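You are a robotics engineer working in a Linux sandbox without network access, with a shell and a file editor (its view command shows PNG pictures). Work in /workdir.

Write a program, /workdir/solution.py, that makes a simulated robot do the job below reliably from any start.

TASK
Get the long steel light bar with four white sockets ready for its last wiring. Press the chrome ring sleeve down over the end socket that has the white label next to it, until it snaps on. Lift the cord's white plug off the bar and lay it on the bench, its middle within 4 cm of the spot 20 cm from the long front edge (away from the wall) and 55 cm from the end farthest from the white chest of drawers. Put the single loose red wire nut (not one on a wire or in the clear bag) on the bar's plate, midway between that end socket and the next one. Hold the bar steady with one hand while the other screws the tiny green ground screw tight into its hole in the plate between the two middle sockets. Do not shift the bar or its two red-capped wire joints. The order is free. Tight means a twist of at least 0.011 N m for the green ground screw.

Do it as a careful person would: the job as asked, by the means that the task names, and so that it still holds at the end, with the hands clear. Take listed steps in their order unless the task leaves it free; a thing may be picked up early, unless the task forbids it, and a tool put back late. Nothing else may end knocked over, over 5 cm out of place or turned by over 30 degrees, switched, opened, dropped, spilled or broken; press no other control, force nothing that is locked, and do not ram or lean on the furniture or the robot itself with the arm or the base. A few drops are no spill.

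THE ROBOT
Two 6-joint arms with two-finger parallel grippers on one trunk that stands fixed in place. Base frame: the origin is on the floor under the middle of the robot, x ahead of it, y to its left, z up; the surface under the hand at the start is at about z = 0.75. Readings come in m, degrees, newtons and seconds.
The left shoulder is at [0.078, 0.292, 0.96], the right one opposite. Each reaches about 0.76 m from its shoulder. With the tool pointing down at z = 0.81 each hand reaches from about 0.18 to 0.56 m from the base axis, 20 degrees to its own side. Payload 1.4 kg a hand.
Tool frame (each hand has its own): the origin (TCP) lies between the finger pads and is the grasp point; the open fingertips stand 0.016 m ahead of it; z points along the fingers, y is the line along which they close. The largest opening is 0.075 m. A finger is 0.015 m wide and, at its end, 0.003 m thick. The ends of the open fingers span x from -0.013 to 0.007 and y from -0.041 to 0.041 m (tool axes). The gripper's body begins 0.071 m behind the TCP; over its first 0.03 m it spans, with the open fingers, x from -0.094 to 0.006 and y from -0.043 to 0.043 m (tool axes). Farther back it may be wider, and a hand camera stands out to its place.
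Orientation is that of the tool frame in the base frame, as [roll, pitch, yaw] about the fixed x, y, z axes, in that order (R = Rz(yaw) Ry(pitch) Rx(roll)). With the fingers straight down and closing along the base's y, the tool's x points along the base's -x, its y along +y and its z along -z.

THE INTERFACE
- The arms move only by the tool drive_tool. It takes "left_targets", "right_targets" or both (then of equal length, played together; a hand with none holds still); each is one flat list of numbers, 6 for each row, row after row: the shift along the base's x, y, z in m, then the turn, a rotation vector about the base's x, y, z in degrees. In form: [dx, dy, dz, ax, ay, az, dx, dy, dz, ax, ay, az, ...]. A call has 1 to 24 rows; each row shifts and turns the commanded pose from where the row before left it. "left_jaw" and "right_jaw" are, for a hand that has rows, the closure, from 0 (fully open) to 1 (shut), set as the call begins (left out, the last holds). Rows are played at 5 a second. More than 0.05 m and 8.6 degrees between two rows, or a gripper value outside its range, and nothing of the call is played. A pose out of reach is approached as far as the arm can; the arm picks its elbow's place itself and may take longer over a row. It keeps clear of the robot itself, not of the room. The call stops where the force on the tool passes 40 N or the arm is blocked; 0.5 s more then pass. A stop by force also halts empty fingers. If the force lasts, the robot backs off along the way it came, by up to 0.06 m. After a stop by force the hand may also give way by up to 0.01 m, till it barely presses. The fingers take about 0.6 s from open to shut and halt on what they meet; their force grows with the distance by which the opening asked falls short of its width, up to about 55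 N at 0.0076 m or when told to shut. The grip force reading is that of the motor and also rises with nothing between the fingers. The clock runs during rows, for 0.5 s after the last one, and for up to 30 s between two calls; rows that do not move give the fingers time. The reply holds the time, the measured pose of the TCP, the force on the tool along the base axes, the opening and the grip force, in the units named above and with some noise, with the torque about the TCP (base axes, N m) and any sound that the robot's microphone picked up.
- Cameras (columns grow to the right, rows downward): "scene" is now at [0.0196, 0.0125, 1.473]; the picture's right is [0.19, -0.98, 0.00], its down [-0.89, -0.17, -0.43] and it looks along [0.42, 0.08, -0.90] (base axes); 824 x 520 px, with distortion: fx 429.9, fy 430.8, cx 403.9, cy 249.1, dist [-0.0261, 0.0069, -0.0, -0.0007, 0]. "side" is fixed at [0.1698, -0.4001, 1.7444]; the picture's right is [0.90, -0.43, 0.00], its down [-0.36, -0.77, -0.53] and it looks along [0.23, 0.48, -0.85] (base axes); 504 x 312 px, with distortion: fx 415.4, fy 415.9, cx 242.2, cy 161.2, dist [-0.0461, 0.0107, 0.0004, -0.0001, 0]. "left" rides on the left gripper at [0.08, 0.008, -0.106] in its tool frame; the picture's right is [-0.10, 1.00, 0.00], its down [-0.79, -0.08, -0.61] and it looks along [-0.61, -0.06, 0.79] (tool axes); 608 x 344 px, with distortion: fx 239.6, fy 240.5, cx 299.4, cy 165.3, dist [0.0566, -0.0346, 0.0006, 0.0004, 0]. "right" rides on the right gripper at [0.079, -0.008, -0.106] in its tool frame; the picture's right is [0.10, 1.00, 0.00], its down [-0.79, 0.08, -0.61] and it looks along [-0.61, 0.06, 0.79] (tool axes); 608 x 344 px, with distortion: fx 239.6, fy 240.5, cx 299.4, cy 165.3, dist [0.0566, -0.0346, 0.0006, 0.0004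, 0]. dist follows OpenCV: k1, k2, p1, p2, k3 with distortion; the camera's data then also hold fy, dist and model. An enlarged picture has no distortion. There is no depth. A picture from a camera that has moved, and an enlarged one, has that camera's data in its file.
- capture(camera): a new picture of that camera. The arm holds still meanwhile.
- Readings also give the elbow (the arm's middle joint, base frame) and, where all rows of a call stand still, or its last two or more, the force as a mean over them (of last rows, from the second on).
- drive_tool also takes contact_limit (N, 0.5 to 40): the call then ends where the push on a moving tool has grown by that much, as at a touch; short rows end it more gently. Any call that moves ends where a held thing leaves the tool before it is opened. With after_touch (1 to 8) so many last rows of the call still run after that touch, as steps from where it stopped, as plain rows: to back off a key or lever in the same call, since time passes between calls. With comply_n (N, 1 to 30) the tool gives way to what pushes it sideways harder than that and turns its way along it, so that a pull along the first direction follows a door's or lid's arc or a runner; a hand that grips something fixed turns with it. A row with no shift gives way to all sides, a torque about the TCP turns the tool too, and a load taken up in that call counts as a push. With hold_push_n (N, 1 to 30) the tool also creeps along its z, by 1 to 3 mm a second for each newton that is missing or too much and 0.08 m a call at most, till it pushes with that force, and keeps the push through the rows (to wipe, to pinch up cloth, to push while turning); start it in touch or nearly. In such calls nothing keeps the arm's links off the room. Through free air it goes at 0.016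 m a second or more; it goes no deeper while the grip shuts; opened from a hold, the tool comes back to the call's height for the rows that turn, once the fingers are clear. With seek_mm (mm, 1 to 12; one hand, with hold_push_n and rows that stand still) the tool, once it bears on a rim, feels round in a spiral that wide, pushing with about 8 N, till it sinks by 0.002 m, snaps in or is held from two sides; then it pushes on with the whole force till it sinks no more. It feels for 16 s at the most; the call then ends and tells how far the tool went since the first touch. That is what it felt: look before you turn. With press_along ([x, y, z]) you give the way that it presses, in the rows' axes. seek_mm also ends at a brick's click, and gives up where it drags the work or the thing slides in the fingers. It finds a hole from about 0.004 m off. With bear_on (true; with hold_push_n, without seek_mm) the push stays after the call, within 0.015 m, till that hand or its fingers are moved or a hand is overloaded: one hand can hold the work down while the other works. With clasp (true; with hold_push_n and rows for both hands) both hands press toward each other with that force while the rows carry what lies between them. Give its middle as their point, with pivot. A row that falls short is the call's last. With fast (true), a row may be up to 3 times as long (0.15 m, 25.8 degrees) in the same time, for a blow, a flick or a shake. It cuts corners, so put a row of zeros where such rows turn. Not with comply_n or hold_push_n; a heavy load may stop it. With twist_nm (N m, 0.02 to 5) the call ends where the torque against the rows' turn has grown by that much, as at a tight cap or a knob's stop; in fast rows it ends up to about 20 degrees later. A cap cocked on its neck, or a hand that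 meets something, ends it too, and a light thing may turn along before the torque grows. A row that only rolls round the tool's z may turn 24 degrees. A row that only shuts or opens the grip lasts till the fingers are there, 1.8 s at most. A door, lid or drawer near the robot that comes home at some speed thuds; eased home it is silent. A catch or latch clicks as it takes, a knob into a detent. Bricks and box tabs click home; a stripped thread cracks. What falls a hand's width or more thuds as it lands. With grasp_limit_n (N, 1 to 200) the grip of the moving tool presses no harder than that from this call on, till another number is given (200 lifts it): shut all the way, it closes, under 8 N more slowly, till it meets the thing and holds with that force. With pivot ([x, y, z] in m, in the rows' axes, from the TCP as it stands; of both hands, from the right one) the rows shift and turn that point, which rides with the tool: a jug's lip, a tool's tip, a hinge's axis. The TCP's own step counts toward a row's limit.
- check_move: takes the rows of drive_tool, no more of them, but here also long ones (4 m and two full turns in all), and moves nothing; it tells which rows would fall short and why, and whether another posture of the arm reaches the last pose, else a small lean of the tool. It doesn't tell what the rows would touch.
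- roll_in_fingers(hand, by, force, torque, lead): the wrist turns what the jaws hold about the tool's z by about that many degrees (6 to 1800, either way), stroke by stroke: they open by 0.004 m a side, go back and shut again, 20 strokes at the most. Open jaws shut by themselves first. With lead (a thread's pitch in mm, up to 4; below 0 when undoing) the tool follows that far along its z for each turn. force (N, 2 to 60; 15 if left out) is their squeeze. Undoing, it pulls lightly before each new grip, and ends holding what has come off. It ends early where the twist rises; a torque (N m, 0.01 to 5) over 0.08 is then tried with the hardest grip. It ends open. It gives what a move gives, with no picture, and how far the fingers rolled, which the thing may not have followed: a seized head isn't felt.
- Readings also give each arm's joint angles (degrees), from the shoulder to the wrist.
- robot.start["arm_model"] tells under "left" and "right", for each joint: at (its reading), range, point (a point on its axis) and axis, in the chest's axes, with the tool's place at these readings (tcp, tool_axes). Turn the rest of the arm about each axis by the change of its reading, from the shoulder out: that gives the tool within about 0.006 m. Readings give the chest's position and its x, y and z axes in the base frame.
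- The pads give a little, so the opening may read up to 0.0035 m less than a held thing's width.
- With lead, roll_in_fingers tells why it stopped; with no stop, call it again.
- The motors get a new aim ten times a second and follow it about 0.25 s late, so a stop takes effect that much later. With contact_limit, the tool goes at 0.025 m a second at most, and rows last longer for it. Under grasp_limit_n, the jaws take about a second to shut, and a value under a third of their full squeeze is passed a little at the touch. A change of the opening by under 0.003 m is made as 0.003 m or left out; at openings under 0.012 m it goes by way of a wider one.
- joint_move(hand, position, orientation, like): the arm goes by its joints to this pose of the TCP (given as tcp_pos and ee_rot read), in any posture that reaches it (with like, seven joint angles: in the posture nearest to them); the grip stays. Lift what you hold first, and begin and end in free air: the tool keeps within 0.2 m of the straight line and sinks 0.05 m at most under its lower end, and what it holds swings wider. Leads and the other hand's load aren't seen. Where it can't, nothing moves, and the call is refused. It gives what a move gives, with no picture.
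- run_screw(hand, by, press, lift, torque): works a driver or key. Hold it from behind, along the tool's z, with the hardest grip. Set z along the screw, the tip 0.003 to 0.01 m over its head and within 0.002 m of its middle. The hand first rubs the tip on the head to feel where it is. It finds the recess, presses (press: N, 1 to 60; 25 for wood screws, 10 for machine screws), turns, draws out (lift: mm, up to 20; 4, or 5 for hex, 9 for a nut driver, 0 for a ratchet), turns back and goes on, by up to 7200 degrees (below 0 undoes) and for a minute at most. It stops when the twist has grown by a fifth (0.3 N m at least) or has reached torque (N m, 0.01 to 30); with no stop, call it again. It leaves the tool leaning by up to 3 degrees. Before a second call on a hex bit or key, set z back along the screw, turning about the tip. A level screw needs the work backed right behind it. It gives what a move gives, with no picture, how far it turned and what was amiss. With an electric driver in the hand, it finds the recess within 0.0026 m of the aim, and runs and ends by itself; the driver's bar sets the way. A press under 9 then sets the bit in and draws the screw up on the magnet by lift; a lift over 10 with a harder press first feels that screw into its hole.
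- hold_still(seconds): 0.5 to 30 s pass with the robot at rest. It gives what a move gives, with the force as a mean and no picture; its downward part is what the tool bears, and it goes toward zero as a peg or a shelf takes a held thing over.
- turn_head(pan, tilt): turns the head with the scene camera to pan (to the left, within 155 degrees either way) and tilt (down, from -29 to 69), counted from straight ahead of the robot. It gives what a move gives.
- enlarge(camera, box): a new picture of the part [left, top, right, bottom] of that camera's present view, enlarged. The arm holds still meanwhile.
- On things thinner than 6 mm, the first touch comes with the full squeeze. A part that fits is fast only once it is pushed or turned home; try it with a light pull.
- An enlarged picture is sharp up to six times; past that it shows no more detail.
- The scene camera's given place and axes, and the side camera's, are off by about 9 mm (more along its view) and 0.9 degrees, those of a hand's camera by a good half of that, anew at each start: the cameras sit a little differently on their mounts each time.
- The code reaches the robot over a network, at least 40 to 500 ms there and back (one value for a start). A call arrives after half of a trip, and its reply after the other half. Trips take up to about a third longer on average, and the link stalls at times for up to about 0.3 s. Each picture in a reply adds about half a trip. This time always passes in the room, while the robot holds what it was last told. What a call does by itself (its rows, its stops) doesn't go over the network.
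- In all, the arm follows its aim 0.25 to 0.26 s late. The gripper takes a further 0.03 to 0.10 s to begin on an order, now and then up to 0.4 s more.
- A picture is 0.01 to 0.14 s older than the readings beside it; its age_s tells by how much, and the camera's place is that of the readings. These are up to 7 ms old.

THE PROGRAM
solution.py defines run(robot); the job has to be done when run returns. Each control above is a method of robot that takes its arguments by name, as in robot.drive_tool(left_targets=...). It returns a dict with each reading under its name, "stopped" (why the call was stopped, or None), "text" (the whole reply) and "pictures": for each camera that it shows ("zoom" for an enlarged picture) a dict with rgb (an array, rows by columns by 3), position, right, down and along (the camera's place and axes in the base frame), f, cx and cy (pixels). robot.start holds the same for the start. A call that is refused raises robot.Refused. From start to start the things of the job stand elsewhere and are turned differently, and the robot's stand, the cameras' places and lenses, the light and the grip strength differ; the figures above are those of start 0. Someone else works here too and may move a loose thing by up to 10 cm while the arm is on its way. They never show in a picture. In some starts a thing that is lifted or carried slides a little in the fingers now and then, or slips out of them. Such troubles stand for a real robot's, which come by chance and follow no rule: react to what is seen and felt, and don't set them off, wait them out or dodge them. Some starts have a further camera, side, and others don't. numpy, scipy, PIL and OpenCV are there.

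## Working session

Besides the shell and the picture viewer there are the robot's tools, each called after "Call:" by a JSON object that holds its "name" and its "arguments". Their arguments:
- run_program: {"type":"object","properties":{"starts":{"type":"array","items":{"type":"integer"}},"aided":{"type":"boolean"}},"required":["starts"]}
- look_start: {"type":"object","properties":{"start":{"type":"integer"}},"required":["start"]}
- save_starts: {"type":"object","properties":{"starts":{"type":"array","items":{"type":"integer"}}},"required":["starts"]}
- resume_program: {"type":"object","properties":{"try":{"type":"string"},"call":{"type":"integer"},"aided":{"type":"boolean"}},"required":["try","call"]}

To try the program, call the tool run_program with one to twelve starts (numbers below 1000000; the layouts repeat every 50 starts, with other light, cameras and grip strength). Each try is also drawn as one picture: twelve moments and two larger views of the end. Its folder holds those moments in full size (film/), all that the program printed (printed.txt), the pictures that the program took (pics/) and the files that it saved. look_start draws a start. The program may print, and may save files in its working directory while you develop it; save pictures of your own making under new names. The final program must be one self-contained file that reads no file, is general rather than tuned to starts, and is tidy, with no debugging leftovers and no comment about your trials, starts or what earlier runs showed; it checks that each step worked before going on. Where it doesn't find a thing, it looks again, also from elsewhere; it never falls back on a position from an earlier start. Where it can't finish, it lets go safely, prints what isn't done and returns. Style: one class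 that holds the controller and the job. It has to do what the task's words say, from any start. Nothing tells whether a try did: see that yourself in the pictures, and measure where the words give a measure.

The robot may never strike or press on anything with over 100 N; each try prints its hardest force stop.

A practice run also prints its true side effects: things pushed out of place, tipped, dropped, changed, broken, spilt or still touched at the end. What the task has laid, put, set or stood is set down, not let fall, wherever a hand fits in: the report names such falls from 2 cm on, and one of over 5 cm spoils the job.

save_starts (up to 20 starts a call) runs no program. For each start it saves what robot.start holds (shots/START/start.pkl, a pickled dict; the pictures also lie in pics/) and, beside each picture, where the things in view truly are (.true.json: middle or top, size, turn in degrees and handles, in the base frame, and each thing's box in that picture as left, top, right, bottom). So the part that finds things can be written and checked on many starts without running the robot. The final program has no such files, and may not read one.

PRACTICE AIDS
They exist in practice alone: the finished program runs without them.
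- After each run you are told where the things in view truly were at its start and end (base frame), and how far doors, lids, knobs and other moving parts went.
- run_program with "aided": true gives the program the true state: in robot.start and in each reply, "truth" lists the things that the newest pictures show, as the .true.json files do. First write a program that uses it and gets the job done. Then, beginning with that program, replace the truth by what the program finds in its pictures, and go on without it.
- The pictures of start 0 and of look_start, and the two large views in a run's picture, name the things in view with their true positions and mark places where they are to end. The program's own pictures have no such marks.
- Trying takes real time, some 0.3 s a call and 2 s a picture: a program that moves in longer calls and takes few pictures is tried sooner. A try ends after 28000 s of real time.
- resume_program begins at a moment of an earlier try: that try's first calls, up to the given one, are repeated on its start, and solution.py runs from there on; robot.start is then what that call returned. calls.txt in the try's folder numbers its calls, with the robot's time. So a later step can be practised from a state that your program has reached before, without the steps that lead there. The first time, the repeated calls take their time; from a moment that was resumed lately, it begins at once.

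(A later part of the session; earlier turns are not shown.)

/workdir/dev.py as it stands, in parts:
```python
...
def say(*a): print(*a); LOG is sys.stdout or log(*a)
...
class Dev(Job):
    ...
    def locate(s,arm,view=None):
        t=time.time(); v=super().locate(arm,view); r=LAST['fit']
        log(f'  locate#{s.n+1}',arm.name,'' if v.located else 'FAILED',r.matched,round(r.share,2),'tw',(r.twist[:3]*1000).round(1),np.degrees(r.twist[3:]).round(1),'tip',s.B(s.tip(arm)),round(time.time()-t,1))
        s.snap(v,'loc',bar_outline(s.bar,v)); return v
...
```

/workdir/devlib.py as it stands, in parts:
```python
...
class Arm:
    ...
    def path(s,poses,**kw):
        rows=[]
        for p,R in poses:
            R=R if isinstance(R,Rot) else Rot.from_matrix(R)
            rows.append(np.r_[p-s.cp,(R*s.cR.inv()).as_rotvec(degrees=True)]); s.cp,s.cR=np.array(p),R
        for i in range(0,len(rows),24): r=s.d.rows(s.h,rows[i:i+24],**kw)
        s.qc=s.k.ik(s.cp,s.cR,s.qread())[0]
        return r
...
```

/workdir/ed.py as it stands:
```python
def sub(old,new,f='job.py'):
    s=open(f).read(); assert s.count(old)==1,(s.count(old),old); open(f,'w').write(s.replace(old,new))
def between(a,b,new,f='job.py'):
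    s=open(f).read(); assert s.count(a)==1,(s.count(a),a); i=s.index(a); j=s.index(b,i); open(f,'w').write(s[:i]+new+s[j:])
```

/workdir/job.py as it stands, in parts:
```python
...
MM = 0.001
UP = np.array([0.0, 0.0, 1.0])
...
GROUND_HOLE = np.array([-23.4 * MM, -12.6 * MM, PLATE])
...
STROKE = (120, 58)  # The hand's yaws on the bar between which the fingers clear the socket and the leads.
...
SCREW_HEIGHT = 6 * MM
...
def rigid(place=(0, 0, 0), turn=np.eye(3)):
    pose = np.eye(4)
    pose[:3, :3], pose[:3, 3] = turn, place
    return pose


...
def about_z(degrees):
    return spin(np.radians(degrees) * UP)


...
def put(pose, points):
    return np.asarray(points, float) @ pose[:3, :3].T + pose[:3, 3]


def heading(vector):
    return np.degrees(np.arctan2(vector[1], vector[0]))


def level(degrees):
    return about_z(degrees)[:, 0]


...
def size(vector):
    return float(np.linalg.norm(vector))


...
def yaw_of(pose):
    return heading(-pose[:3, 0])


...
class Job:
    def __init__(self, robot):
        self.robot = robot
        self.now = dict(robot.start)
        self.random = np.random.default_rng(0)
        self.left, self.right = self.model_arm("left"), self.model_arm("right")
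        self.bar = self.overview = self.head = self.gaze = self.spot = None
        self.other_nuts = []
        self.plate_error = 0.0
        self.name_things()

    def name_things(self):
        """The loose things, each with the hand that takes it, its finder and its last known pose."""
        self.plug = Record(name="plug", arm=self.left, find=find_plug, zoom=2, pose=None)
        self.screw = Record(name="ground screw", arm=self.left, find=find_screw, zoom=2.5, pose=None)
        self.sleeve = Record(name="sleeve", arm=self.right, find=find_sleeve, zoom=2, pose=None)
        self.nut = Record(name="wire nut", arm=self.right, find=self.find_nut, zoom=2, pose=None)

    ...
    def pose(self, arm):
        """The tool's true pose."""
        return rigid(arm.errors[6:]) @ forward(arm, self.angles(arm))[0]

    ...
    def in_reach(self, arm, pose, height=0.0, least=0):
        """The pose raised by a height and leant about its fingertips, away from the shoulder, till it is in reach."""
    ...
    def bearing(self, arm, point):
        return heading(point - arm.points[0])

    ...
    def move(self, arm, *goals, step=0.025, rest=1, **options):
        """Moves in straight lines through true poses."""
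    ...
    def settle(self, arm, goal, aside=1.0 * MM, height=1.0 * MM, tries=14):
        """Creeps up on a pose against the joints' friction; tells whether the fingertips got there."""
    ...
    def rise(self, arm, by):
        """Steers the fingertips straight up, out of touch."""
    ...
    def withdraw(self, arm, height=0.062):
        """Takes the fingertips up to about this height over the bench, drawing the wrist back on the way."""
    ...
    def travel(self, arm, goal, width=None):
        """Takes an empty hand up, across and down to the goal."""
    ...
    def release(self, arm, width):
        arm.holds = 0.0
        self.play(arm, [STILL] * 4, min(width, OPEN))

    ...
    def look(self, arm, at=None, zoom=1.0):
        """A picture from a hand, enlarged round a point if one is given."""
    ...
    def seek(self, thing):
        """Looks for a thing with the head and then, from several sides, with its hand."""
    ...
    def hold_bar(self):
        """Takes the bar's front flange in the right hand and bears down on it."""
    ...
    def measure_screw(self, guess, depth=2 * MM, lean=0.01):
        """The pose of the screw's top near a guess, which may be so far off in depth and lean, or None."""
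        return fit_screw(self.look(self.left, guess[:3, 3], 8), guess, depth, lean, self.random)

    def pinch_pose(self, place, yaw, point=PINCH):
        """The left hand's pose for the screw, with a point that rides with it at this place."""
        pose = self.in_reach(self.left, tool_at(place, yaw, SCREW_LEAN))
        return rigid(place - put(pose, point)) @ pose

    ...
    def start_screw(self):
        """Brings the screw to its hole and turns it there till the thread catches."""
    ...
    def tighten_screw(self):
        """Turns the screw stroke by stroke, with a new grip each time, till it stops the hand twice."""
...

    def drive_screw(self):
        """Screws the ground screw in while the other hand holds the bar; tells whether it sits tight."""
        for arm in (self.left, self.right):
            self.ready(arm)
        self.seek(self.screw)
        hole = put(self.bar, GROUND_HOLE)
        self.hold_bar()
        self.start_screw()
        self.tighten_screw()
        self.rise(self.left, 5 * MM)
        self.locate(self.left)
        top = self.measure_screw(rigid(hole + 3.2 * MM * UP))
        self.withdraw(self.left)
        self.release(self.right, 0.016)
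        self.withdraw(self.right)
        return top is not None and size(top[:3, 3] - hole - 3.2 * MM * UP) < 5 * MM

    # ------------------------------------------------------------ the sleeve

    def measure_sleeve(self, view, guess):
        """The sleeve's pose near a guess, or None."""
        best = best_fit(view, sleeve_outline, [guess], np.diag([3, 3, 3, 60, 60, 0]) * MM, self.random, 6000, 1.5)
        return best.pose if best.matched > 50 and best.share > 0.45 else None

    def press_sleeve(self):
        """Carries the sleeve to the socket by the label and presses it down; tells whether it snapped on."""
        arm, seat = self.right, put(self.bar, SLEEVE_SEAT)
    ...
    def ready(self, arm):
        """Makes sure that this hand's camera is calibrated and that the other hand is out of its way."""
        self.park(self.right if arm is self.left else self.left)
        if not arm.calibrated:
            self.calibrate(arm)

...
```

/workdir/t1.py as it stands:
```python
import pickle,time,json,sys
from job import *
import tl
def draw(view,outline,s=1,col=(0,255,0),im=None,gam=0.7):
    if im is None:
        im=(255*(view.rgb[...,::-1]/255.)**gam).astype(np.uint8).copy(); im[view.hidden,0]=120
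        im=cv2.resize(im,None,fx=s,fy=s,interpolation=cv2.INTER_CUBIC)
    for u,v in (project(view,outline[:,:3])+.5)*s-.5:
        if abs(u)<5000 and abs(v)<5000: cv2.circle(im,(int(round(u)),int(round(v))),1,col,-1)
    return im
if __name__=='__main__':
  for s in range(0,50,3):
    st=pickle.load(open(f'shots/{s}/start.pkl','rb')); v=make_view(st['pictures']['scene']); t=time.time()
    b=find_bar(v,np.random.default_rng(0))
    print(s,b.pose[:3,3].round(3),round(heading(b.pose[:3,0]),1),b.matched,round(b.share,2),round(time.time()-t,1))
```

```bash
cd /workdir && cat > e1.py <<'EOF'
from ed import *
between('''    def drive_screw(self):''','''    # ------------------------------------------------------------ the sleeve''','''    def drive_screw(self):
        """Screws the ground screw in while the other hand holds the bar; tells whether it sits tight."""
        arm, hole = self.left, put(self.bar, GROUND_HOLE)
        for hand in (self.left, self.right):
            self.ready(hand)
        self.seek(self.screw)
        self.hold_bar()
        if self.threaded and size((self.screw.pose[:3, 3] - hole)[:2]) < 7 * MM:
            yaw = heading(self.bar[:3, 0]) + STROKE[0]
            self.travel(arm, self.pinch_pose(hole + 0.05 * UP, yaw), 0.016)
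            self.screw.pose = rigid(hole + SCREW_HEIGHT * UP)
            for height in (0.025, 0.01):
                self.locate(arm)
                self.settle(arm, self.pinch_pose(hole + height * UP, yaw), 1.5 * MM, 2.5 * MM)
        else:
            self.start_screw()
            self.threaded = True
        self.tighten_screw()
        self.rise(arm, 4 * MM)
        top = self.measure_screw(self.screw.pose)
        self.withdraw(arm)
        self.release(self.right, 0.016)
        self.withdraw(self.right)
        return top is not None and size(top[:3, 3] - hole) < 0.012

''')
sub('''        self.plate_error = 0.0
        self.name_things()''','''        self.plate_error, self.threaded = 0.0, False
        self.name_things()''')
EOF
python e1.py && cat > solution.py <<'EOF'
import sys; sys.path.insert(0,'/workdir')
from dev import *
def run(robot):
    j=Dev(robot); j.run(); say('robot time',j.now['time_s'],'calls',j.calls)
EOF
python -c "import dev" && cat t15.py && cat t13.py && free -m
```

```text
import sys,re
from dev import *
run=int(sys.argv[1])
class U(pickle.Unpickler):
    def persistent_load(self,f): return None
def points(j,arm):
    q=j.angles(arm); pose=np.eye(4); P=[]
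    for p,a,ang in zip(arm.points,arm.axes,q-arm.zero):
        P.append(put(pose,p)); pose=pose@motion(np.r_[0,0,0,ang*a],p)
    return np.array(P)+arm.errors[6:]
for start in map(int,sys.argv[2:]):
    d=f'runs/{run:03d}_start{start}'; n=max(int(os.path.basename(f)[:-4]) for f in glob.glob(d+'/st/*.pkl'))
    last=None; out=[]; near=[]; t0=None; sw=None
    for c in range(n+1):
        if not os.path.exists(f'{d}/st/{c}.pkl'): continue
        j=Job.__new__(Job); j.__dict__.update(U(open(f'{d}/st/{c}.pkl','rb')).load())
        t=j.truth.get('vanity light bar')
        if t is None or j.bar is None: continue
        cur=np.r_[np.array(t['centre'][:2])*1000,t['yaw']]
        if t0 is None: t0=cur
        if last is None or (cur!=last).any(): out.append(f'{c}:{(cur-t0).round(1).tolist()}')
        last=cur
        P=points(j,j.left); shade=put(j.bar,[-.112,.140,.357])
        h=min(size((p-shade)[:2]) for p in P[3:]); k=3+np.argmin([size((p-shade)[:2]) for p in P[3:]])
        if h<.125: near.append((c,round(h*1000),round(P[k][2]*1000),int(k)))
    print(start,'bar',' '.join(out)); 
    near.sort(key=lambda e:size([e[1],max(0,1050-e[2])])); print('  lamp',near[:14])
import sys
from dev import *
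run,start,a,b=map(int,sys.argv[1:5]); side=sys.argv[5] if len(sys.argv)>5 else 'left'
class R: start={}
for c in range(a,b+1):
    try: j=Dev.load(R,run,c,start)
    except Exception as e: continue
    arm=getattr(j,side)
    print(c,j.state(arm),'F',j.read(arm,'ft_force'),'T',j.read(arm,'wrist_torque').round(2).tolist(),'q',j.read(arm,'joint angles')[JOINTS],(j.now.get('stopped') or '')[:20])
               total        used        free      shared  buff/cache   available
Mem:            3984         375        3527          13         313        3608
Swap:              0           0           0
```

```bash
cd /workdir && cat > e2.py <<'EOF'
from ed import *
between('''        turn = about_z(self.bearing(arm, top) - yaw_of(self.pose(arm)))
''','''        snapped = False''','''        turn = about_z(self.bearing(arm, top) - yaw_of(self.pose(arm)))
        beside = top + 0.055 * level(heading(self.sleeve.pose[:3, 3] - top))

        def over(place, height):
            return self.in_reach(arm, rigid(place, turn) @ np.linalg.inv(held), height)

        self.move(arm, self.in_reach(arm, self.pose(arm), 0.025), over(beside, -0.005), step=0.008)
        for place in (beside, top):
            self.locate(arm)
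            guess = self.pose(arm) @ held
            seen = self.measure_sleeve(self.look(arm, guess[:3, 3], 2), guess)
            if seen is not None:
                held = np.linalg.inv(self.pose(arm)) @ seen
            self.settle(arm, over(place, 0.006), 4 * MM if place is beside else MM, 2 * MM)
            self.settle(arm, over(top, 0.006), 2 * MM, 3 * MM)
        self.locate(arm)
''')
EOF
python e2.py && python -c "import dev" && sed -n '/def press_sleeve/,/return snapped/p' job.py
```

```text
    def press_sleeve(self):
        """Carries the sleeve to the socket by the label and presses it down; tells whether it snapped on."""
        arm, seat = self.right, put(self.bar, SLEEVE_SEAT)
        top = put(self.bar, [SOCKETS[3], 0, SOCKET_TOP])
        self.ready(arm)
        self.seek(self.sleeve)

        def grasp(sleeve):
            tip = sleeve[:3, 3] + 7 * MM * UP
            places = [(place, self.bearing(arm, place)) for place in (tip, tip + 0.05 * UP, top + 0.02 * UP)]
            return tool_at(tip, places[0][1], self.least_lean(arm, places))

        self.close_in(self.sleeve, grasp, OPEN, (0.06, 0.012, 0))
        self.grip(arm, 35, 0.044, 0.053)
        held = np.linalg.inv(self.pose(arm)) @ self.sleeve.pose
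        turn = about_z(self.bearing(arm, top) - yaw_of(self.pose(arm)))
        beside = top + 0.055 * level(heading(self.sleeve.pose[:3, 3] - top))

        def over(place, height):
            return self.in_reach(arm, rigid(place, turn) @ np.linalg.inv(held), height)

        self.move(arm, self.in_reach(arm, self.pose(arm), 0.025), over(beside, -0.005), step=0.008)
        for place in (beside, top):
            self.locate(arm)
            guess = self.pose(arm) @ held
            seen = self.measure_sleeve(self.look(arm, guess[:3, 3], 2), guess)
            if seen is not None:
                held = np.linalg.inv(self.pose(arm)) @ seen
            self.settle(arm, over(place, 0.006), 4 * MM if place is beside else MM, 2 * MM)
            self.settle(arm, over(top, 0.006), 2 * MM, 3 * MM)
        self.locate(arm)
        snapped = False
        for _ in range(45):
            miss = put(self.pose(arm), held[:3, 3]) - seat
            steer = np.clip(-0.5 * miss[:2], -MM, MM) * (miss[2] > 6 * MM)
            reply = self.play(arm, [np.r_[steer, -2 * MM, 0, 0, 0] / 4] * 4 + [STILL])
            snapped = "snap" in reply["text"]
            if snapped or reply["stopped"] or miss[2] < -6 * MM:
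                break
        self.play(arm, [np.r_[-MM * UP, 0, 0, 0]] * 8 + [STILL])
        self.play(arm, [np.r_[2 * MM * UP, 0, 0, 0]] * 7 + [STILL])
        self.release(arm, OPEN)
        self.withdraw(arm, 0.08)
        self.locate(arm)
        seen = self.measure_sleeve(self.look(arm, seat, 2), rigid(seat))
        return snapped and seen is not None and size(seen[:3, 3] - seat) < 4 * MM
```

Call:
{"name": "run_program", "arguments": {"starts": [7,8,9,10,11,12,13,25], "aided": true}}

```text
start 7: the program ran to its end; ended at 1544 s after 821 calls; force stops 1, the hardest at 40 N; side effects: none; picture: runs/043_start7/film.png
truly, at the start (base frame, m): fourth lampholder middle [0.529, -0.197, 0.767], turned to 0.0 degrees (shut -2.0, open 2.0); extension cord plug middle [0.506, -0.088, 0.76], turned -121.0 degrees; bench top top [0.46, -0.16, 0.75], turned -90.0 degrees; spare wire nut middle [0.346, -0.199, 0.762], turned 124.0 degrees; light bar last gap top [0.514, -0.126, 0.752], turned -84.0 degrees; vanity light bar middle [0.507, 0.019, 0.76], turned -84.0 degrees; wire nut middle [0.428, 0.018, 0.757], turned -127.0 degrees; wire nut middle [0.418, -0.006, 0.757], turned -152.0 degrees; second lampholder middle [0.499, 0.092, 0.767], turned to 0.0 degrees (shut -2.0, open 2.0); white lead middle [0.494, -0.034, 0.78]; live cord tail middle [0.447, -0.049, 0.753]; neutral cord tail middle [0.431, -0.065, 0.753]; black lead middle [0.501, -0.038, 0.784]; third lampholder middle [0.514, -0.053, 0.767], turned to 0.0 degrees (shut -2.0, open 2.0); split cord end middle [0.438, -0.112, 0.752], turned -90.0 degrees; extension cord middle [0.442, -0.112, 0.754]
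truly, at the end (base frame, m): fourth lampholder middle [0.531, -0.195, 0.767], turned to 0.0 degrees (shut -2.0, open 2.0); extension cord plug middle [0.309, 0.147, 0.758], turned 141.0 degrees; bench top top [0.46, -0.16, 0.75], turned -90.0 degrees; spare wire nut middle [0.519, -0.123, 0.764], turned 133.0 degrees; light bar last gap top [0.515, -0.123, 0.752], turned -84.0 degrees; vanity light bar middle [0.508, 0.022, 0.76], turned -84.0 degrees; globe bulb middle [0.473, 0.401, 0.791], turned -92.0 degrees; blister pack lid middle [0.509, 0.371, 0.812], turned -2.0 degrees; globe bulb middle [0.509, 0.341, 0.791], turned 88.0 degrees; bulb blister pack middle [0.509, 0.371, 0.771], turned -2.0 degrees; first lampholder middle [0.484, 0.238, 0.767], turned to 0.0 degrees (shut -2.0, open 2.0); outlet tester middle [0.578, -0.491, 0.763], turned -107.0 degrees; battery cap middle [0.574, -0.577, 0.759], turned 99.0 degrees; desk lamp swivel middle [0.676, 0.452, 1.062], turned to 1.0 degrees (shut -60.0, open 60.0); chrome socket sleeve middle [0.531, -0.195, 0.783], turned -77.0 degrees; desk lamp arm middle [0.657, 0.324, 1.119], turned to -0.1 degrees (shut 0.0, open 40.0)
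truly, parts that move: fourth lampholder turns from -2 (shut) to 2 (open) degrees: 0 at the start, 0 to 0 on the way, 0 at the end; second lampholder turns from -2 (shut) to 2 (open) degrees: 0 at the start, 0 to 0 on the way, 0 at the end; third lampholder turns from -2 (shut) to 2 (open) degrees: 0 at the start, 0 to 0 on the way, 0 at the end; first lampholder turns from -2 (shut) to 2 (open) degrees: 0 at the start, 0 to 0 on the way, 0 at the end; desk lamp swivel turns from -60 (shut) to 60 (open) degrees: 0 at the start, 0 to 1 on the way, 1 at the end; desk lamp arm turns from 0 (shut) to 40 (open) degrees: -0 at the start, -0.1 to -0 on the way, -0.1 at the end; reset button slides from 0 (shut) to 3 (open) mm: -0 at the start, -0 to -0 on the way, -0 at the end
< lay_plug @5-37 False 76s
< lay_plug @37-71 False 87s
< lay_plug @71-79 True 15s
< drive_screw @79-715 True 2124s
< press_sleeve @715-777 True 145s
< place_nut @777-811 False 86s
< place_nut @811-821 True 14s
robot time 1544.0 calls 821

start 8: the program crashed; ended at 199 s after 104 calls; force stops 0; side effects: none; picture: runs/043_start8/film.png
truly, at the start (base frame, m): fourth lampholder middle [0.579, -0.097, 0.767], turned to 0.0 degrees (shut -2.0, open 2.0); extension cord plug middle [0.556, 0.012, 0.76], turned -121.0 degrees; bench top top [0.51, -0.06, 0.75], turned -90.0 degrees; spare wire nut middle [0.398, -0.035, 0.762], turned 133.0 degrees; light bar last gap top [0.564, -0.026, 0.752], turned -84.0 degrees; vanity light bar middle [0.557, 0.119, 0.76], turned -84.0 degrees; wire nut middle [0.468, 0.094, 0.757], turned -152.0 degrees; wire nut middle [0.478, 0.118, 0.757], turned -127.0 degrees; neutral cord tail middle [0.481, 0.035, 0.753]; live cord tail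 middle [0.497, 0.051, 0.753]; white lead middle [0.544, 0.066, 0.78]; second lampholder middle [0.549, 0.192, 0.767], turned to 0.0 degrees (shut -2.0, open 2.0); black lead middle [0.551, 0.062, 0.784]; extension cord middle [0.492, -0.012, 0.754]; third lampholder middle [0.564, 0.047, 0.767], turned to 0.0 degrees (shut -2.0, open 2.0); plug-in lampholder middle [0.54, -0.595, 0.803], turned -90.0 degrees
truly, at the end (base frame, m): fourth lampholder middle [0.579, -0.097, 0.767], turned to 0.0 degrees (shut -2.0, open 2.0); extension cord plug middle [0.328, 0.288, 0.758], turned 138.0 degrees; bench top top [0.51, -0.06, 0.75], turned -90.0 degrees; spare wire nut middle [0.398, -0.035, 0.762], turned 133.0 degrees; light bar last gap top [0.564, -0.026, 0.752], turned -84.0 degrees; vanity light bar middle [0.557, 0.119, 0.76], turned -84.0 degrees; first lampholder middle [0.535, 0.336, 0.767], turned to 0.0 degrees (shut -2.0, open 2.0); wire nut middle [0.478, 0.119, 0.757], turned -128.0 degrees; wire nut middle [0.467, 0.095, 0.757], turned -152.0 degrees; black wire splice middle [0.486, 0.112, 0.757], turned -128.0 degrees; second lampholder middle [0.549, 0.192, 0.767], turned to 0.0 degrees (shut -2.0, open 2.0); white wire splice middle [0.472, 0.085, 0.757], turned -152.0 degrees; globe bulb middle [0.559, 0.441, 0.791], turned 88.0 degrees; extension cord middle [0.463, 0.03, 0.753]; live cord tail middle [0.497, 0.051, 0.752]; neutral cord tail middle [0.48, 0.035, 0.753]
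truly, parts that move: fourth lampholder turns from -2 (shut) to 2 (open) degrees: 0 at the start, 0 to 0 on the way, 0 at the end; second lampholder turns from -2 (shut) to 2 (open) degrees: 0 at the start, 0 to 0 on the way, 0 at the end; third lampholder turns from -2 (shut) to 2 (open) degrees: 0 at the start, 0 to 0 on the way, -0 at the end; first lampholder turns from -2 (shut) to 2 (open) degrees: 0 at the start, 0 to 0 on the way, 0 at the end
in f
    try: r=getattr(Job,name)(s,*a,**k)
           ~~~~~~~~~~~~~~~~~^^^^^^^^^^
  File "/workdir/job.py", line 1124, in lay_plug
    self.seek(self.plug)
    ~~~~~~~~~^^^^^^^^^^^
  File "/workdir/dev.py", line 106, in f
    try: r=getattr(Job,name)(s,*a,**k)
           ~~~~~~~~~~~~~~~~~^^^^^^^^^^
  File "/workdir/job.py", line 1030, in seek
    self.park(arm)
    ~~~~~~~~~^^^^^
  File "/workdir/job.py", line 817, in park
    self.travel(arm, self.in_reach(arm, tool_at(tip, self.bearing(arm, tip))))
    ~~~~~~~~~~~^^^^^^^^^^^^^^^^^^^^^^^^^^^^^^^^^^^^^^^^^^^^^^^^^^^^^^^^^^^^^^^
  File "/workdir/job.py", line 806, in travel
    self.withdraw(arm)
    ~~~~~~~~~~~~~^^^^^
  File "/workdir/dev.py", line 106, in f
    try: r=getattr(Job,name)(s,*a,**k)
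           ~~~~~~~~~~~~~~~~~^^^^^^^^^^
  File "/workdir/job.py", line 801, in withdraw
    self.move(arm, self.in_reach(arm, start, rise, 120 * rise), step=0.008)
                   ~~~~~~~~~~~~~^^^^^^^^^^^^^^^^^^^^^^^^^^^^^^
  File "/workdir/job.py", line 713, in in_reach
    raise Failed(f"the {arm.name} hand can't reach {np.round(tip_of(pose), 2)}")
job.Failed: the left hand can't reach [0.3 0.3 0.8]

During handling of the above exception, another exception occurred:

Traceback (most recent call last):
  File "solution.py", line 4, in run
    j=Dev(robot); j.run(); say('robot time',j.now['time_s'],'calls',j.calls)
                  ~~~~~^^
  File "/workdir/job.py", line 1430, in run
    trouble = self.attempt(step, rounds)
  File "/workdir/job.py", line 1417, in attempt
    self.let_go(arm)
    ~~~~~~~~~~~^^^^^
  File "/workdir/dev.py", line 106, in f
    try: r=getattr(Job,name)(s,*a,**k)
           ~~~~~~~~~~~~~~~~~^^^^^^^^^^
  File "/workdir/job.py", line 863, in let_go
    self.withdraw(arm)
    ~~~~~~~~~~~~~^^^^^
  File "/workdir/dev.py", line 106, in f
    try: r=getattr(Job,name)(s,*a,**k)
           ~~~~~~~~~~~~~~~~~^^^^^^^^^^
  File "/workdir/job.py", line 801, in withdraw
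    self.move(arm, self.in_reach(arm, start, rise, 120 * rise), step=0.008)
                   ~~~~~~~~~~~~~^^^^^^^^^^^^^^^^^^^^^^^^^^^^^^
  File "/workdir/job.py", line 713, in in_reach
    raise Failed(f"the {arm.name} hand can't reach {np.round(tip_of(pose), 2)}")
job.Failed: the left hand can't reach [0.3 0.3 0.8]

start 9: the program ran to its end; ended at 698 s after 412 calls; force stops 1, the hardest at 40 N; side effects: ground screw tipped; picture: runs/043_start9/film.png
truly, at the start (base frame, m): fourth lampholder middle [0.529, -0.097, 0.767], turned to 0.0 degrees (shut -2.0, open 2.0); extension cord plug middle [0.506, 0.012, 0.76], turned -121.0 degrees; bench top top [0.46, -0.06, 0.75], turned -90.0 degrees; spare wire nut middle [0.308, -0.061, 0.762], turned 91.0 degrees; light bar last gap top [0.514, -0.026, 0.752], turned -84.0 degrees; vanity light bar middle [0.507, 0.119, 0.76], turned -84.0 degrees; wire nut middle [0.418, 0.094, 0.757], turned -152.0 degrees; wire nut middle [0.428, 0.118, 0.757], turned -127.0 degrees; white wire splice middle [0.423, 0.085, 0.757], turned -152.0 degrees; black wire splice middle [0.437, 0.112, 0.757], turned -127.0 degrees; neutral cord tail middle [0.431, 0.035, 0.753]; live cord tail middle [0.447, 0.051, 0.753]; white lead middle [0.494, 0.066, 0.78]; black lead middle [0.501, 0.062, 0.784]; second lampholder middle [0.499, 0.192, 0.767], turned to 0.0 degrees (shut -2.0, open 2.0); split cord end middle [0.438, -0.012, 0.752], turned -90.0 degrees
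truly, at the end (base frame, m): fourth lampholder middle [0.532, -0.094, 0.767], turned to -0.0 degrees (shut -2.0, open 2.0); extension cord plug middle [0.3, 0.245, 0.758], turned 160.0 degrees; bench top top [0.46, -0.06, 0.75], turned -90.0 degrees; spare wire nut middle [0.523, -0.022, 0.764], turned 79.0 degrees; light bar last gap top [0.516, -0.023, 0.752], turned -83.0 degrees; vanity light bar middle [0.507, 0.122, 0.76], turned -83.0 degrees; globe bulb middle [0.473, 0.501, 0.791], turned -92.0 degrees; blister pack lid middle [0.509, 0.471, 0.812], turned -2.0 degrees; globe bulb middle [0.509, 0.441, 0.791], turned 88.0 degrees; bulb blister pack middle [0.509, 0.471, 0.771], turned -2.0 degrees; first lampholder middle [0.482, 0.338, 0.767], turned to 0.0 degrees (shut -2.0, open 2.0); plug-in lampholder middle [0.49, -0.595, 0.803], turned -90.0 degrees; battery cap middle [0.574, -0.477, 0.759], turned 99.0 degrees; outlet tester middle [0.578, -0.391, 0.763], turned -107.0 degrees; voltage pen middle [0.585, -0.55, 0.759], turned 99.0 degrees; second lampholder middle [0.499, 0.194, 0.767], turned to 0.0 degrees (shut -2.0, open 2.0)
truly, parts that move: fourth lampholder turns from -2 (shut) to 2 (open) degrees: 0 at the start, 0 to 0 on the way, -0 at the end; second lampholder turns from -2 (shut) to 2 (open) degrees: 0 at the start, 0 to 0 on the way, 0 at the end; first lampholder turns from -2 (shut) to 2 (open) degrees: 0 at the start, 0 to 0 on the way, 0 at the end; reset button slides from 0 (shut) to 3 (open) mm: -0 at the start, -0 to -0 on the way, -0 at the end; power block switch turns from -12 (shut) to 12 (open) degrees: -12 at the start, -12 to -12 on the way, -12 at the end; third lampholder turns from -2 (shut) to 2 (open) degrees: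 0 at the start, 0 to 0 on the way, 0 at the end
< lay_plug @4-36 False 66s
< lay_plug @36-61 RAISED Failed("the left hand can't reach [0.3 0.2 0.8]")
< lay_plug @68-97 False 50s
< lay_plug @97-106 True 16s
< drive_screw @106-172 RAISED Slipped("the left hand's grip has missed")
< drive_screw @185-226 RAISED Slipped("the screw isn't standing between the fingers")
< drive_screw @247-278 RAISED Slipped("the screw isn't standing between the fingers")
The ground screw isn't screwed tight: the screw isn't standing between the fingers.
< press_sleeve @299-367 True 157s
< place_nut @367-404 False 94s
< place_nut @404-412 True 16s
robot time 698.3 calls 412

start 10: the program crashed; ended at 189 s after 107 calls; force stops 0; side effects: none; picture: runs/043_start10/film.png
truly, at the start (base frame, m): fourth lampholder middle [0.529, -0.097, 0.767], turned to 0.0 degrees (shut -2.0, open 2.0); extension cord plug middle [0.506, 0.012, 0.76], turned -121.0 degrees; bench top top [0.46, -0.06, 0.75], turned -90.0 degrees; spare wire nut middle [0.353, -0.029, 0.762], turned -45.0 degrees; light bar last gap top [0.514, -0.026, 0.752], turned -84.0 degrees; vanity light bar middle [0.507, 0.119, 0.76], turned -84.0 degrees; wire nut middle [0.428, 0.118, 0.757], turned -127.0 degrees; wire nut middle [0.418, 0.094, 0.757], turned -152.0 degrees; black wire splice middle [0.437, 0.112, 0.757], turned -127.0 degrees; white wire splice middle [0.423, 0.085, 0.757], turned -152.0 degrees; plug-in lampholder middle [0.49, -0.595, 0.803], turned -90.0 degrees; second lampholder middle [0.499, 0.192, 0.767], turned to 0.0 degrees (shut -2.0, open 2.0); neutral cord tail middle [0.431, 0.035, 0.753]; white lead middle [0.494, 0.066, 0.78]; live cord tail middle [0.447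, 0.051, 0.753]; black lead middle [0.501, 0.062, 0.784]
truly, at the end (base frame, m): fourth lampholder middle [0.529, -0.097, 0.767], turned to -0.0 degrees (shut -2.0, open 2.0); extension cord plug middle [0.307, 0.245, 0.758], turned 162.0 degrees; bench top top [0.46, -0.06, 0.75], turned -90.0 degrees; spare wire nut middle [0.353, -0.029, 0.762], turned -45.0 degrees; light bar last gap top [0.514, -0.026, 0.752], turned -84.0 degrees; vanity light bar middle [0.507, 0.119, 0.76], turned -84.0 degrees; wire nut middle [0.427, 0.119, 0.758], turned -128.0 degrees; wire nut middle [0.417, 0.094, 0.757], turned -151.0 degrees; black wire splice middle [0.435, 0.112, 0.757], turned -128.0 degrees; first lampholder middle [0.485, 0.336, 0.767], turned to -0.0 degrees (shut -2.0, open 2.0); second lampholder middle [0.499, 0.192, 0.767], turned to -0.0 degrees (shut -2.0, open 2.0); white wire splice middle [0.422, 0.085, 0.757], turned -151.0 degrees; live cord tail middle [0.446, 0.051, 0.752]; extension cord middle [0.413, 0.03, 0.753]; neutral cord tail middle [0.43, 0.035, 0.753]; white lead middle [0.493, 0.066, 0.78]
truly, parts that move: fourth lampholder turns from -2 (shut) to 2 (open) degrees: 0 at the start, 0 to 0 on the way, -0 at the end; second lampholder turns from -2 (shut) to 2 (open) degrees: 0 at the start, 0 to 0 on the way, -0 at the end; first lampholder turns from -2 (shut) to 2 (open) degrees: 0 at the start, 0 to 0 on the way, -0 at the end; power block switch turns from -12 (shut) to 12 (open) degrees: -12 at the start, -12 to -12 on the way, -12 at the end; third lampholder turns from -2 (shut) to 2 (open) degrees: 0 at the start, 0 to 0 on the way, -0 at the end
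in f
    try: r=getattr(Job,name)(s,*a,**k)
           ~~~~~~~~~~~~~~~~~^^^^^^^^^^
  File "/workdir/job.py", line 1124, in lay_plug
    self.seek(self.plug)
    ~~~~~~~~~^^^^^^^^^^^
  File "/workdir/dev.py", line 106, in f
    try: r=getattr(Job,name)(s,*a,**k)
           ~~~~~~~~~~~~~~~~~^^^^^^^^^^
  File "/workdir/job.py", line 1030, in seek
    self.park(arm)
    ~~~~~~~~~^^^^^
  File "/workdir/job.py", line 817, in park
    self.travel(arm, self.in_reach(arm, tool_at(tip, self.bearing(arm, tip))))
    ~~~~~~~~~~~^^^^^^^^^^^^^^^^^^^^^^^^^^^^^^^^^^^^^^^^^^^^^^^^^^^^^^^^^^^^^^^
  File "/workdir/job.py", line 806, in travel
    self.withdraw(arm)
    ~~~~~~~~~~~~~^^^^^
  File "/workdir/dev.py", line 106, in f
    try: r=getattr(Job,name)(s,*a,**k)
           ~~~~~~~~~~~~~~~~~^^^^^^^^^^
  File "/workdir/job.py", line 801, in withdraw
    self.move(arm, self.in_reach(arm, start, rise, 120 * rise), step=0.008)
                   ~~~~~~~~~~~~~^^^^^^^^^^^^^^^^^^^^^^^^^^^^^^
  File "/workdir/job.py", line 713, in in_reach
    raise Failed(f"the {arm.name} hand can't reach {np.round(tip_of(pose), 2)}")
job.Failed: the left hand can't reach [0.3 0.2 0.8]

During handling of the above exception, another exception occurred:

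Traceback (most recent call last):
  File "solution.py", line 4, in run
    j=Dev(robot); j.run(); say('robot time',j.now['time_s'],'calls',j.calls)
                  ~~~~~^^
  File "/workdir/job.py", line 1430, in run
    trouble = self.attempt(step, rounds)
  File "/workdir/job.py", line 1417, in attempt
    self.let_go(arm)
    ~~~~~~~~~~~^^^^^
  File "/workdir/dev.py", line 106, in f
    try: r=getattr(Job,name)(s,*a,**k)
           ~~~~~~~~~~~~~~~~~^^^^^^^^^^
  File "/workdir/job.py", line 863, in let_go
    self.withdraw(arm)
    ~~~~~~~~~~~~~^^^^^
  File "/workdir/dev.py", line 106, in f
    try: r=getattr(Job,name)(s,*a,**k)
           ~~~~~~~~~~~~~~~~~^^^^^^^^^^
  File "/workdir/job.py", line 801, in withdraw
    self.move(arm, self.in_reach(arm, start, rise, 120 * rise), step=0.008)
                   ~~~~~~~~~~~~~^^^^^^^^^^^^^^^^^^^^^^^^^^^^^^
  File "/workdir/job.py", line 713, in in_reach
    raise Failed(f"the {arm.name} hand can't reach {np.round(tip_of(pose), 2)}")
job.Failed: the left hand can't reach [0.3 0.2 0.8]

start 11: the program crashed; ended at 200 s after 91 calls; force stops 0; side effects: none; picture: runs/043_start11/film.png
truly, at the start (base frame, m): fourth lampholder middle [0.529, -0.097, 0.767], turned to 0.0 degrees (shut -2.0, open 2.0); extension cord plug middle [0.506, 0.012, 0.76], turned -121.0 degrees; bench top top [0.46, -0.06, 0.75], turned -90.0 degrees; spare wire nut middle [0.343, -0.113, 0.762], turned -61.0 degrees; light bar last gap top [0.514, -0.026, 0.752], turned -84.0 degrees; vanity light bar middle [0.507, 0.119, 0.76], turned -84.0 degrees; wire nut middle [0.428, 0.118, 0.757], turned -127.0 degrees; wire nut middle [0.418, 0.094, 0.757], turned -152.0 degrees; white wire splice middle [0.423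, 0.085, 0.757], turned -152.0 degrees; second lampholder middle [0.499, 0.192, 0.767], turned to 0.0 degrees (shut -2.0, open 2.0); white lead middle [0.494, 0.066, 0.78]; black lead middle [0.501, 0.062, 0.784]; live cord tail middle [0.447, 0.051, 0.753]; neutral cord tail middle [0.431, 0.035, 0.753]; third lampholder middle [0.514, 0.047, 0.767], turned to 0.0 degrees (shut -2.0, open 2.0); split cord end middle [0.438, -0.012, 0.752], turned -90.0 degrees
truly, at the end (base frame, m): fourth lampholder middle [0.529, -0.097, 0.767], turned to 0.0 degrees (shut -2.0, open 2.0); extension cord plug middle [0.304, 0.246, 0.758], turned 152.0 degrees; bench top top [0.46, -0.06, 0.75], turned -90.0 degrees; spare wire nut middle [0.343, -0.113, 0.762], turned -61.0 degrees; light bar last gap top [0.514, -0.026, 0.752], turned -84.0 degrees; vanity light bar middle [0.507, 0.119, 0.76], turned -84.0 degrees; wire nut middle [0.427, 0.118, 0.757], turned -127.0 degrees; wire nut middle [0.416, 0.094, 0.757], turned -152.0 degrees; black wire splice middle [0.435, 0.112, 0.757], turned -127.0 degrees; first lampholder middle [0.485, 0.336, 0.767], turned to 0.0 degrees (shut -2.0, open 2.0); second lampholder middle [0.499, 0.192, 0.767], turned to 0.0 degrees (shut -2.0, open 2.0); white wire splice middle [0.421, 0.085, 0.757], turned -152.0 degrees; live cord tail middle [0.446, 0.05, 0.752]; neutral cord tail middle [0.43, 0.035, 0.753]; extension cord middle [0.415, 0.027, 0.754]; white lead middle [0.493, 0.066, 0.78]
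truly, parts that move: fourth lampholder turns from -2 (shut) to 2 (open) degrees: 0 at the start, 0 to 0 on the way, 0 at the end; second lampholder turns from -2 (shut) to 2 (open) degrees: 0 at the start, 0 to 0 on the way, 0 at the end; third lampholder turns from -2 (shut) to 2 (open) degrees: 0 at the start, 0 to 0 on the way, -0 at the end; first lampholder turns from -2 (shut) to 2 (open) degrees: 0 at the start, 0 to 0 on the way, 0 at the end; reset button slides from 0 (shut) to 3 (open) mm: -0 at the start, -0 to -0 on the way, -0 at the end; power block switch turns from -12 (shut) to 12 (open) degrees: -12 at the start, -12 to -12 on the way, -12 at the end
< lay_plug @5-38 False 82s
< lay_plug @38-62 RAISED Slipped('the left hand has lost its hold')
< lay_plug @67-86 RAISED Failed("the left hand can't reach [0.3 0.2 0.8]")
Traceback (most recent call last):
  File "/workdir/job.py", line 1411, in attempt
    if step():
       ~~~~^^
  File "/workdir/dev.py", line 106, in f
    try: r=getattr(Job,name)(s,*a,**k)
           ~~~~~~~~~~~~~~~~~^^^^^^^^^^
  File "/workdir/job.py", line 1133, in lay_plug
    self.carry_plug()
    ~~~~~~~~~~~~~~~^^
  File "/workdir/dev.py", line 106, in f
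    try: r=getattr(Job,name)(s,*a,**k)
           ~~~~~~~~~~~~~~~~~^^^^^^^^^^
  File "/workdir/job.py", line 1113, in carry_plug
    self.move(arm, self.in_reach(arm, goal, height), step=0.008)
                   ~~~~~~~~~~~~~^^^^^^^^^^^^^^^^^^^
  File "/workdir/job.py", line 713, in in_reach
    raise Failed(f"the {arm.name} hand can't reach {np.round(tip_of(pose), 2)}")
job.Failed: the left hand can't reach [0.3 0.2 0.8]

During handling of the above exception, another exception occurred:

Traceback (most recent call last):
  File "solution.py", line 4, in run
    j=Dev(robot); j.run(); say('robot time',j.now['time_s'],'calls',j.calls)
                  ~~~~~^^
  File "/workdir/job.py", line 1430, in run
    trouble = self.attempt(step, rounds)
  File "/workdir/job.py", line 1417, in attempt
    self.let_go(arm)
    ~~~~~~~~~~~^^^^^
  File "/workdir/dev.py", line 106, in f
    try: r=getattr(Job,name)(s,*a,**k)
           ~~~~~~~~~~~~~~~~~^^^^^^^^^^
  File "/workdir/job.py", line 863, in let_go
    self.withdraw(arm)
    ~~~~~~~~~~~~~^^^^^
  File "/workdir/dev.py", line 106, in f
    try: r=getattr(Job,name)(s,*a,**k)
           ~~~~~~~~~~~~~~~~~^^^^^^^^^^
  File "/workdir/job.py", line 801, in withdraw
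    self.move(arm, self.in_reach(arm, start, rise, 120 * rise), step=0.008)
                   ~~~~~~~~~~~~~^^^^^^^^^^^^^^^^^^^^^^^^^^^^^^
  File "/workdir/job.py", line 713, in in_reach
    raise Failed(f"the {arm.name} hand can't reach {np.round(tip_of(pose), 2)}")
job.Failed: the left hand can't reach [0.3 0.2 0.8]

start 12: the program ran to its end; ended at 2217 s after 1282 calls; force stops 1, the hardest at 40 N; side effects: none; picture: runs/043_start12/film.png
truly, at the start (base frame, m): fourth lampholder middle [0.529, -0.147, 0.767], turned to 0.0 degrees (shut -2.0, open 2.0); extension cord plug middle [0.506, -0.038, 0.76], turned -121.0 degrees; bench top top [0.46, -0.11, 0.75], turned -90.0 degrees; spare wire nut middle [0.384, -0.151, 0.762], turned 140.0 degrees; light bar last gap top [0.514, -0.076, 0.752], turned -84.0 degrees; vanity light bar middle [0.507, 0.069, 0.76], turned -84.0 degrees; wire nut middle [0.418, 0.044, 0.757], turned -152.0 degrees; wire nut middle [0.428, 0.068, 0.757], turned -127.0 degrees; white wire splice middle [0.423, 0.035, 0.757], turned -152.0 degrees; black wire splice middle [0.437, 0.062, 0.757], turned -127.0 degrees; neutral cord tail middle [0.431, -0.015, 0.753]; live cord tail middle [0.447, 0.001, 0.753]; plug-in lampholder middle [0.49, -0.645, 0.803], turned -90.0 degrees; white lead middle [0.494, 0.016, 0.78]; black lead middle [0.501, 0.012, 0.784]; second lampholder middle [0.499, 0.142, 0.767], turned to 0.0 degrees (shut -2.0, open 2.0)
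truly, at the end (base frame, m): fourth lampholder middle [0.536, -0.139, 0.767], turned to -0.0 degrees (shut -2.0, open 2.0); extension cord plug middle [0.304, 0.2, 0.758], turned 136.0 degrees; bench top top [0.46, -0.11, 0.75], turned -90.0 degrees; spare wire nut middle [0.525, -0.066, 0.764], turned 141.0 degrees; light bar last gap top [0.519, -0.067, 0.752], turned -83.0 degrees; vanity light bar middle [0.51, 0.077, 0.76], turned -83.0 degrees; globe bulb middle [0.473, 0.451, 0.791], turned -92.0 degrees; blister pack lid middle [0.509, 0.421, 0.812], turned -2.0 degrees; globe bulb middle [0.509, 0.391, 0.791], turned 88.0 degrees; bulb blister pack middle [0.509, 0.421, 0.771], turned -2.0 degrees; first lampholder middle [0.484, 0.293, 0.767], turned to 0.1 degrees (shut -2.0, open 2.0); plug-in lampholder middle [0.49, -0.645, 0.803], turned -90.0 degrees; outlet tester middle [0.578, -0.441, 0.763], turned -107.0 degrees; battery cap middle [0.574, -0.527, 0.759], turned 99.0 degrees; voltage pen middle [0.585, -0.6, 0.759], turned 99.0 degrees; desk lamp swivel middle [0.676, 0.502, 1.062], turned to 2.2 degrees (shut -60.0, open 60.0)
truly, parts that move: fourth lampholder turns from -2 (shut) to 2 (open) degrees: 0 at the start, 0 to 0.1 on the way, -0 at the end; second lampholder turns from -2 (shut) to 2 (open) degrees: 0 at the start, 0 to 0.1 on the way, 0.1 at the end; reset button slides from 0 (shut) to 3 (open) mm: -0 at the start, -0 to -0 on the way, -0 at the end; power block switch turns from -12 (shut) to 12 (open) degrees: -12 at the start, -12 to -12 on the way, -12 at the end; first lampholder turns from -2 (shut) to 2 (open) degrees: 0 at the start, 0 to 0.1 on the way, 0.1 at the end; third lampholder turns from -2 (shut) to 2 (open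) degrees: 0 at the start, 0 to 0.1 on the way, 0.1 at the end; desk lamp swivel turns from -60 (shut) to 60 (open) degrees: 0.9 at the start, 0.9 to 2.2 on the way, 2.2 at the end
< lay_plug @5-43 False 85s
< lay_plug @43-85 False 98s
< lay_plug @85-92 True 14s
< drive_screw @92-781 RAISED Slipped("the screw isn't upright in the fingers")
< drive_screw @803-1168 True 1245s
< press_sleeve @1168-1227 True 80s
< place_nut @1227-1271 False 65s
< place_nut @1271-1282 True 12s
robot time 2216.5 calls 1282

start 13: the program ran to its end; ended at 947 s after 506 calls; force stops 0; side effects: none; picture: runs/043_start13/film.png
truly, at the start (base frame, m): fourth lampholder middle [0.529, -0.147, 0.767], turned to 0.0 degrees (shut -2.0, open 2.0); extension cord plug middle [0.506, -0.038, 0.76], turned -121.0 degrees; bench top top [0.46, -0.11, 0.75], turned -90.0 degrees; spare wire nut middle [0.333, -0.133, 0.762], turned 141.0 degrees; light bar last gap top [0.514, -0.076, 0.752], turned -84.0 degrees; vanity light bar middle [0.507, 0.069, 0.76], turned -84.0 degrees; wire nut middle [0.428, 0.068, 0.757], turned -127.0 degrees; wire nut middle [0.418, 0.044, 0.757], turned -152.0 degrees; neutral cord tail middle [0.431, -0.015, 0.753]; second lampholder middle [0.499, 0.142, 0.767], turned to 0.0 degrees (shut -2.0, open 2.0); live cord tail middle [0.447, 0.001, 0.753]; white lead middle [0.494, 0.016, 0.78]; black lead middle [0.501, 0.012, 0.784]; split cord end middle [0.438, -0.062, 0.752], turned -90.0 degrees; extension cord middle [0.442, -0.062, 0.754]; third lampholder middle [0.514, -0.003, 0.767], turned to 0.0 degrees (shut -2.0, open 2.0)
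truly, at the end (base frame, m): fourth lampholder middle [0.535, -0.141, 0.767], turned to -0.0 degrees (shut -2.0, open 2.0); extension cord plug middle [0.306, 0.192, 0.758], turned 148.0 degrees; bench top top [0.46, -0.11, 0.75], turned -90.0 degrees; spare wire nut middle [0.524, -0.07, 0.764], turned 142.0 degrees; light bar last gap top [0.518, -0.07, 0.752], turned -83.0 degrees; vanity light bar middle [0.509, 0.075, 0.76], turned -83.0 degrees; globe bulb middle [0.473, 0.451, 0.791], turned -92.0 degrees; blister pack lid middle [0.509, 0.421, 0.812], turned -2.0 degrees; globe bulb middle [0.509, 0.391, 0.791], turned 88.0 degrees; bulb blister pack middle [0.509, 0.421, 0.771], turned -2.0 degrees; plug-in lampholder middle [0.49, -0.645, 0.803], turned -90.0 degrees; first lampholder middle [0.482, 0.291, 0.767], turned to 0.0 degrees (shut -2.0, open 2.0); outlet tester middle [0.578, -0.441, 0.763], turned -107.0 degrees; battery cap middle [0.574, -0.527, 0.759], turned 99.0 degrees; reset button middle [0.48, -0.684, 0.792], slid to -0.0 (shut 0.0, open 0.003); voltage pen middle [0.585, -0.6, 0.759], turned 99.0 degrees
truly, parts that move: fourth lampholder turns from -2 (shut) to 2 (open) degrees: 0 at the start, 0 to 0 on the way, -0 at the end; second lampholder turns from -2 (shut) to 2 (open) degrees: 0 at the start, 0 to 0 on the way, 0 at the end; third lampholder turns from -2 (shut) to 2 (open) degrees: 0 at the start, 0 to 0 on the way, 0 at the end; first lampholder turns from -2 (shut) to 2 (open) degrees: 0 at the start, 0 to 0 on the way, 0 at the end; reset button slides from 0 (shut) to 3 (open) mm: -0 at the start, -0 to -0 on the way, -0 at the end; desk lamp arm turns from 0 (shut) to 40 (open) degrees: -0 at the start, -0 to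 -0 on the way, -0 at the end
< lay_plug @5-38 False 69s
< lay_plug @38-70 False 83s
< lay_plug @70-78 True 12s
< drive_screw @78-390 True 1005s
< press_sleeve @390-460 True 97s
< place_nut @460-498 False 84s
< place_nut @498-506 True 12s
robot time 947.2 calls 506

start 25: the program ran to its end; ended at 1426 s after 783 calls; force stops 0; side effects: none; picture: runs/043_start25/film.png
truly, at the start (base frame, m): fourth lampholder middle [0.579, -0.147, 0.767], turned to 0.0 degrees (shut -2.0, open 2.0); extension cord plug middle [0.556, -0.038, 0.76], turned -121.0 degrees; bench top top [0.51, -0.11, 0.75], turned -90.0 degrees; spare wire nut middle [0.371, -0.098, 0.762], turned -60.0 degrees; light bar last gap top [0.564, -0.076, 0.752], turned -84.0 degrees; vanity light bar middle [0.557, 0.069, 0.76], turned -84.0 degrees; wire nut middle [0.478, 0.068, 0.757], turned -127.0 degrees; wire nut middle [0.468, 0.044, 0.757], turned -152.0 degrees; second lampholder middle [0.549, 0.142, 0.767], turned to 0.0 degrees (shut -2.0, open 2.0); live cord tail middle [0.497, 0.001, 0.753]; neutral cord tail middle [0.481, -0.015, 0.753]; white lead middle [0.544, 0.016, 0.78]; black lead middle [0.551, 0.012, 0.784]; first lampholder middle [0.535, 0.286, 0.767], turned to 0.0 degrees (shut -2.0, open 2.0); third lampholder middle [0.564, -0.003, 0.767], turned to 0.0 degrees (shut -2.0, open 2.0); split cord end middle [0.488, -0.062, 0.752], turned -90.0 degrees
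truly, at the end (base frame, m): fourth lampholder middle [0.581, -0.139, 0.767], turned to 0.0 degrees (shut -2.0, open 2.0); extension cord plug middle [0.35, 0.196, 0.758], turned 144.0 degrees; bench top top [0.51, -0.11, 0.75], turned -90.0 degrees; spare wire nut middle [0.577, -0.065, 0.764], turned -87.0 degrees; light bar last gap top [0.564, -0.068, 0.752], turned -83.0 degrees; vanity light bar middle [0.555, 0.077, 0.76], turned -83.0 degrees; globe bulb middle [0.523, 0.451, 0.791], turned -92.0 degrees; blister pack lid middle [0.559, 0.421, 0.812], turned -2.0 degrees; globe bulb middle [0.559, 0.391, 0.791], turned 88.0 degrees; bulb blister pack middle [0.559, 0.421, 0.771], turned -2.0 degrees; plug-in lampholder middle [0.54, -0.645, 0.803], turned -90.0 degrees; first lampholder middle [0.529, 0.293, 0.767], turned to 0.0 degrees (shut -2.0, open 2.0); reset button middle [0.53, -0.684, 0.792], slid to -0.0 (shut 0.0, open 0.003); outlet tester middle [0.628, -0.441, 0.763], turned -107.0 degrees; battery cap middle [0.624, -0.527, 0.759], turned 99.0 degrees; test button middle [0.55, -0.684, 0.792], slid to -0.0 (shut 0.0, open 0.003)
truly, parts that move: fourth lampholder turns from -2 (shut) to 2 (open) degrees: 0 at the start, 0 to 0 on the way, 0 at the end; second lampholder turns from -2 (shut) to 2 (open) degrees: 0 at the start, 0 to 0 on the way, 0 at the end; first lampholder turns from -2 (shut) to 2 (open) degrees: 0 at the start, 0 to 0 on the way, 0 at the end; third lampholder turns from -2 (shut) to 2 (open) degrees: 0 at the start, 0 to 0 on the way, 0 at the end; reset button slides from 0 (shut) to 3 (open) mm: -0 at the start, -0 to -0 on the way, -0 at the end; power block switch turns from -12 (shut) to 12 (open) degrees: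 -12 at the start, -12 to -12 on the way, -12 at the end; test button slides from 0 (shut) to 3 (open) mm: -0 at the start, -0 to -0 on the way, -0 at the end
< lay_plug @5-46 False 88s
< lay_plug @46-86 False 89s
< lay_plug @86-94 True 12s
< drive_screw @94-195 RAISED Slipped("the screw isn't upright in the fingers")
< drive_screw @217-525 RAISED Failed("the right hand doesn't come free")
< drive_screw @530-608 True 205s
< press_sleeve @608-677 True 158s
< place_nut @677-723 False 124s
< place_nut @723-765 RAISED Slipped("the right hand's grip has missed")
< place_nut @780-783 True 8s
robot time 1425.9 calls 783
```

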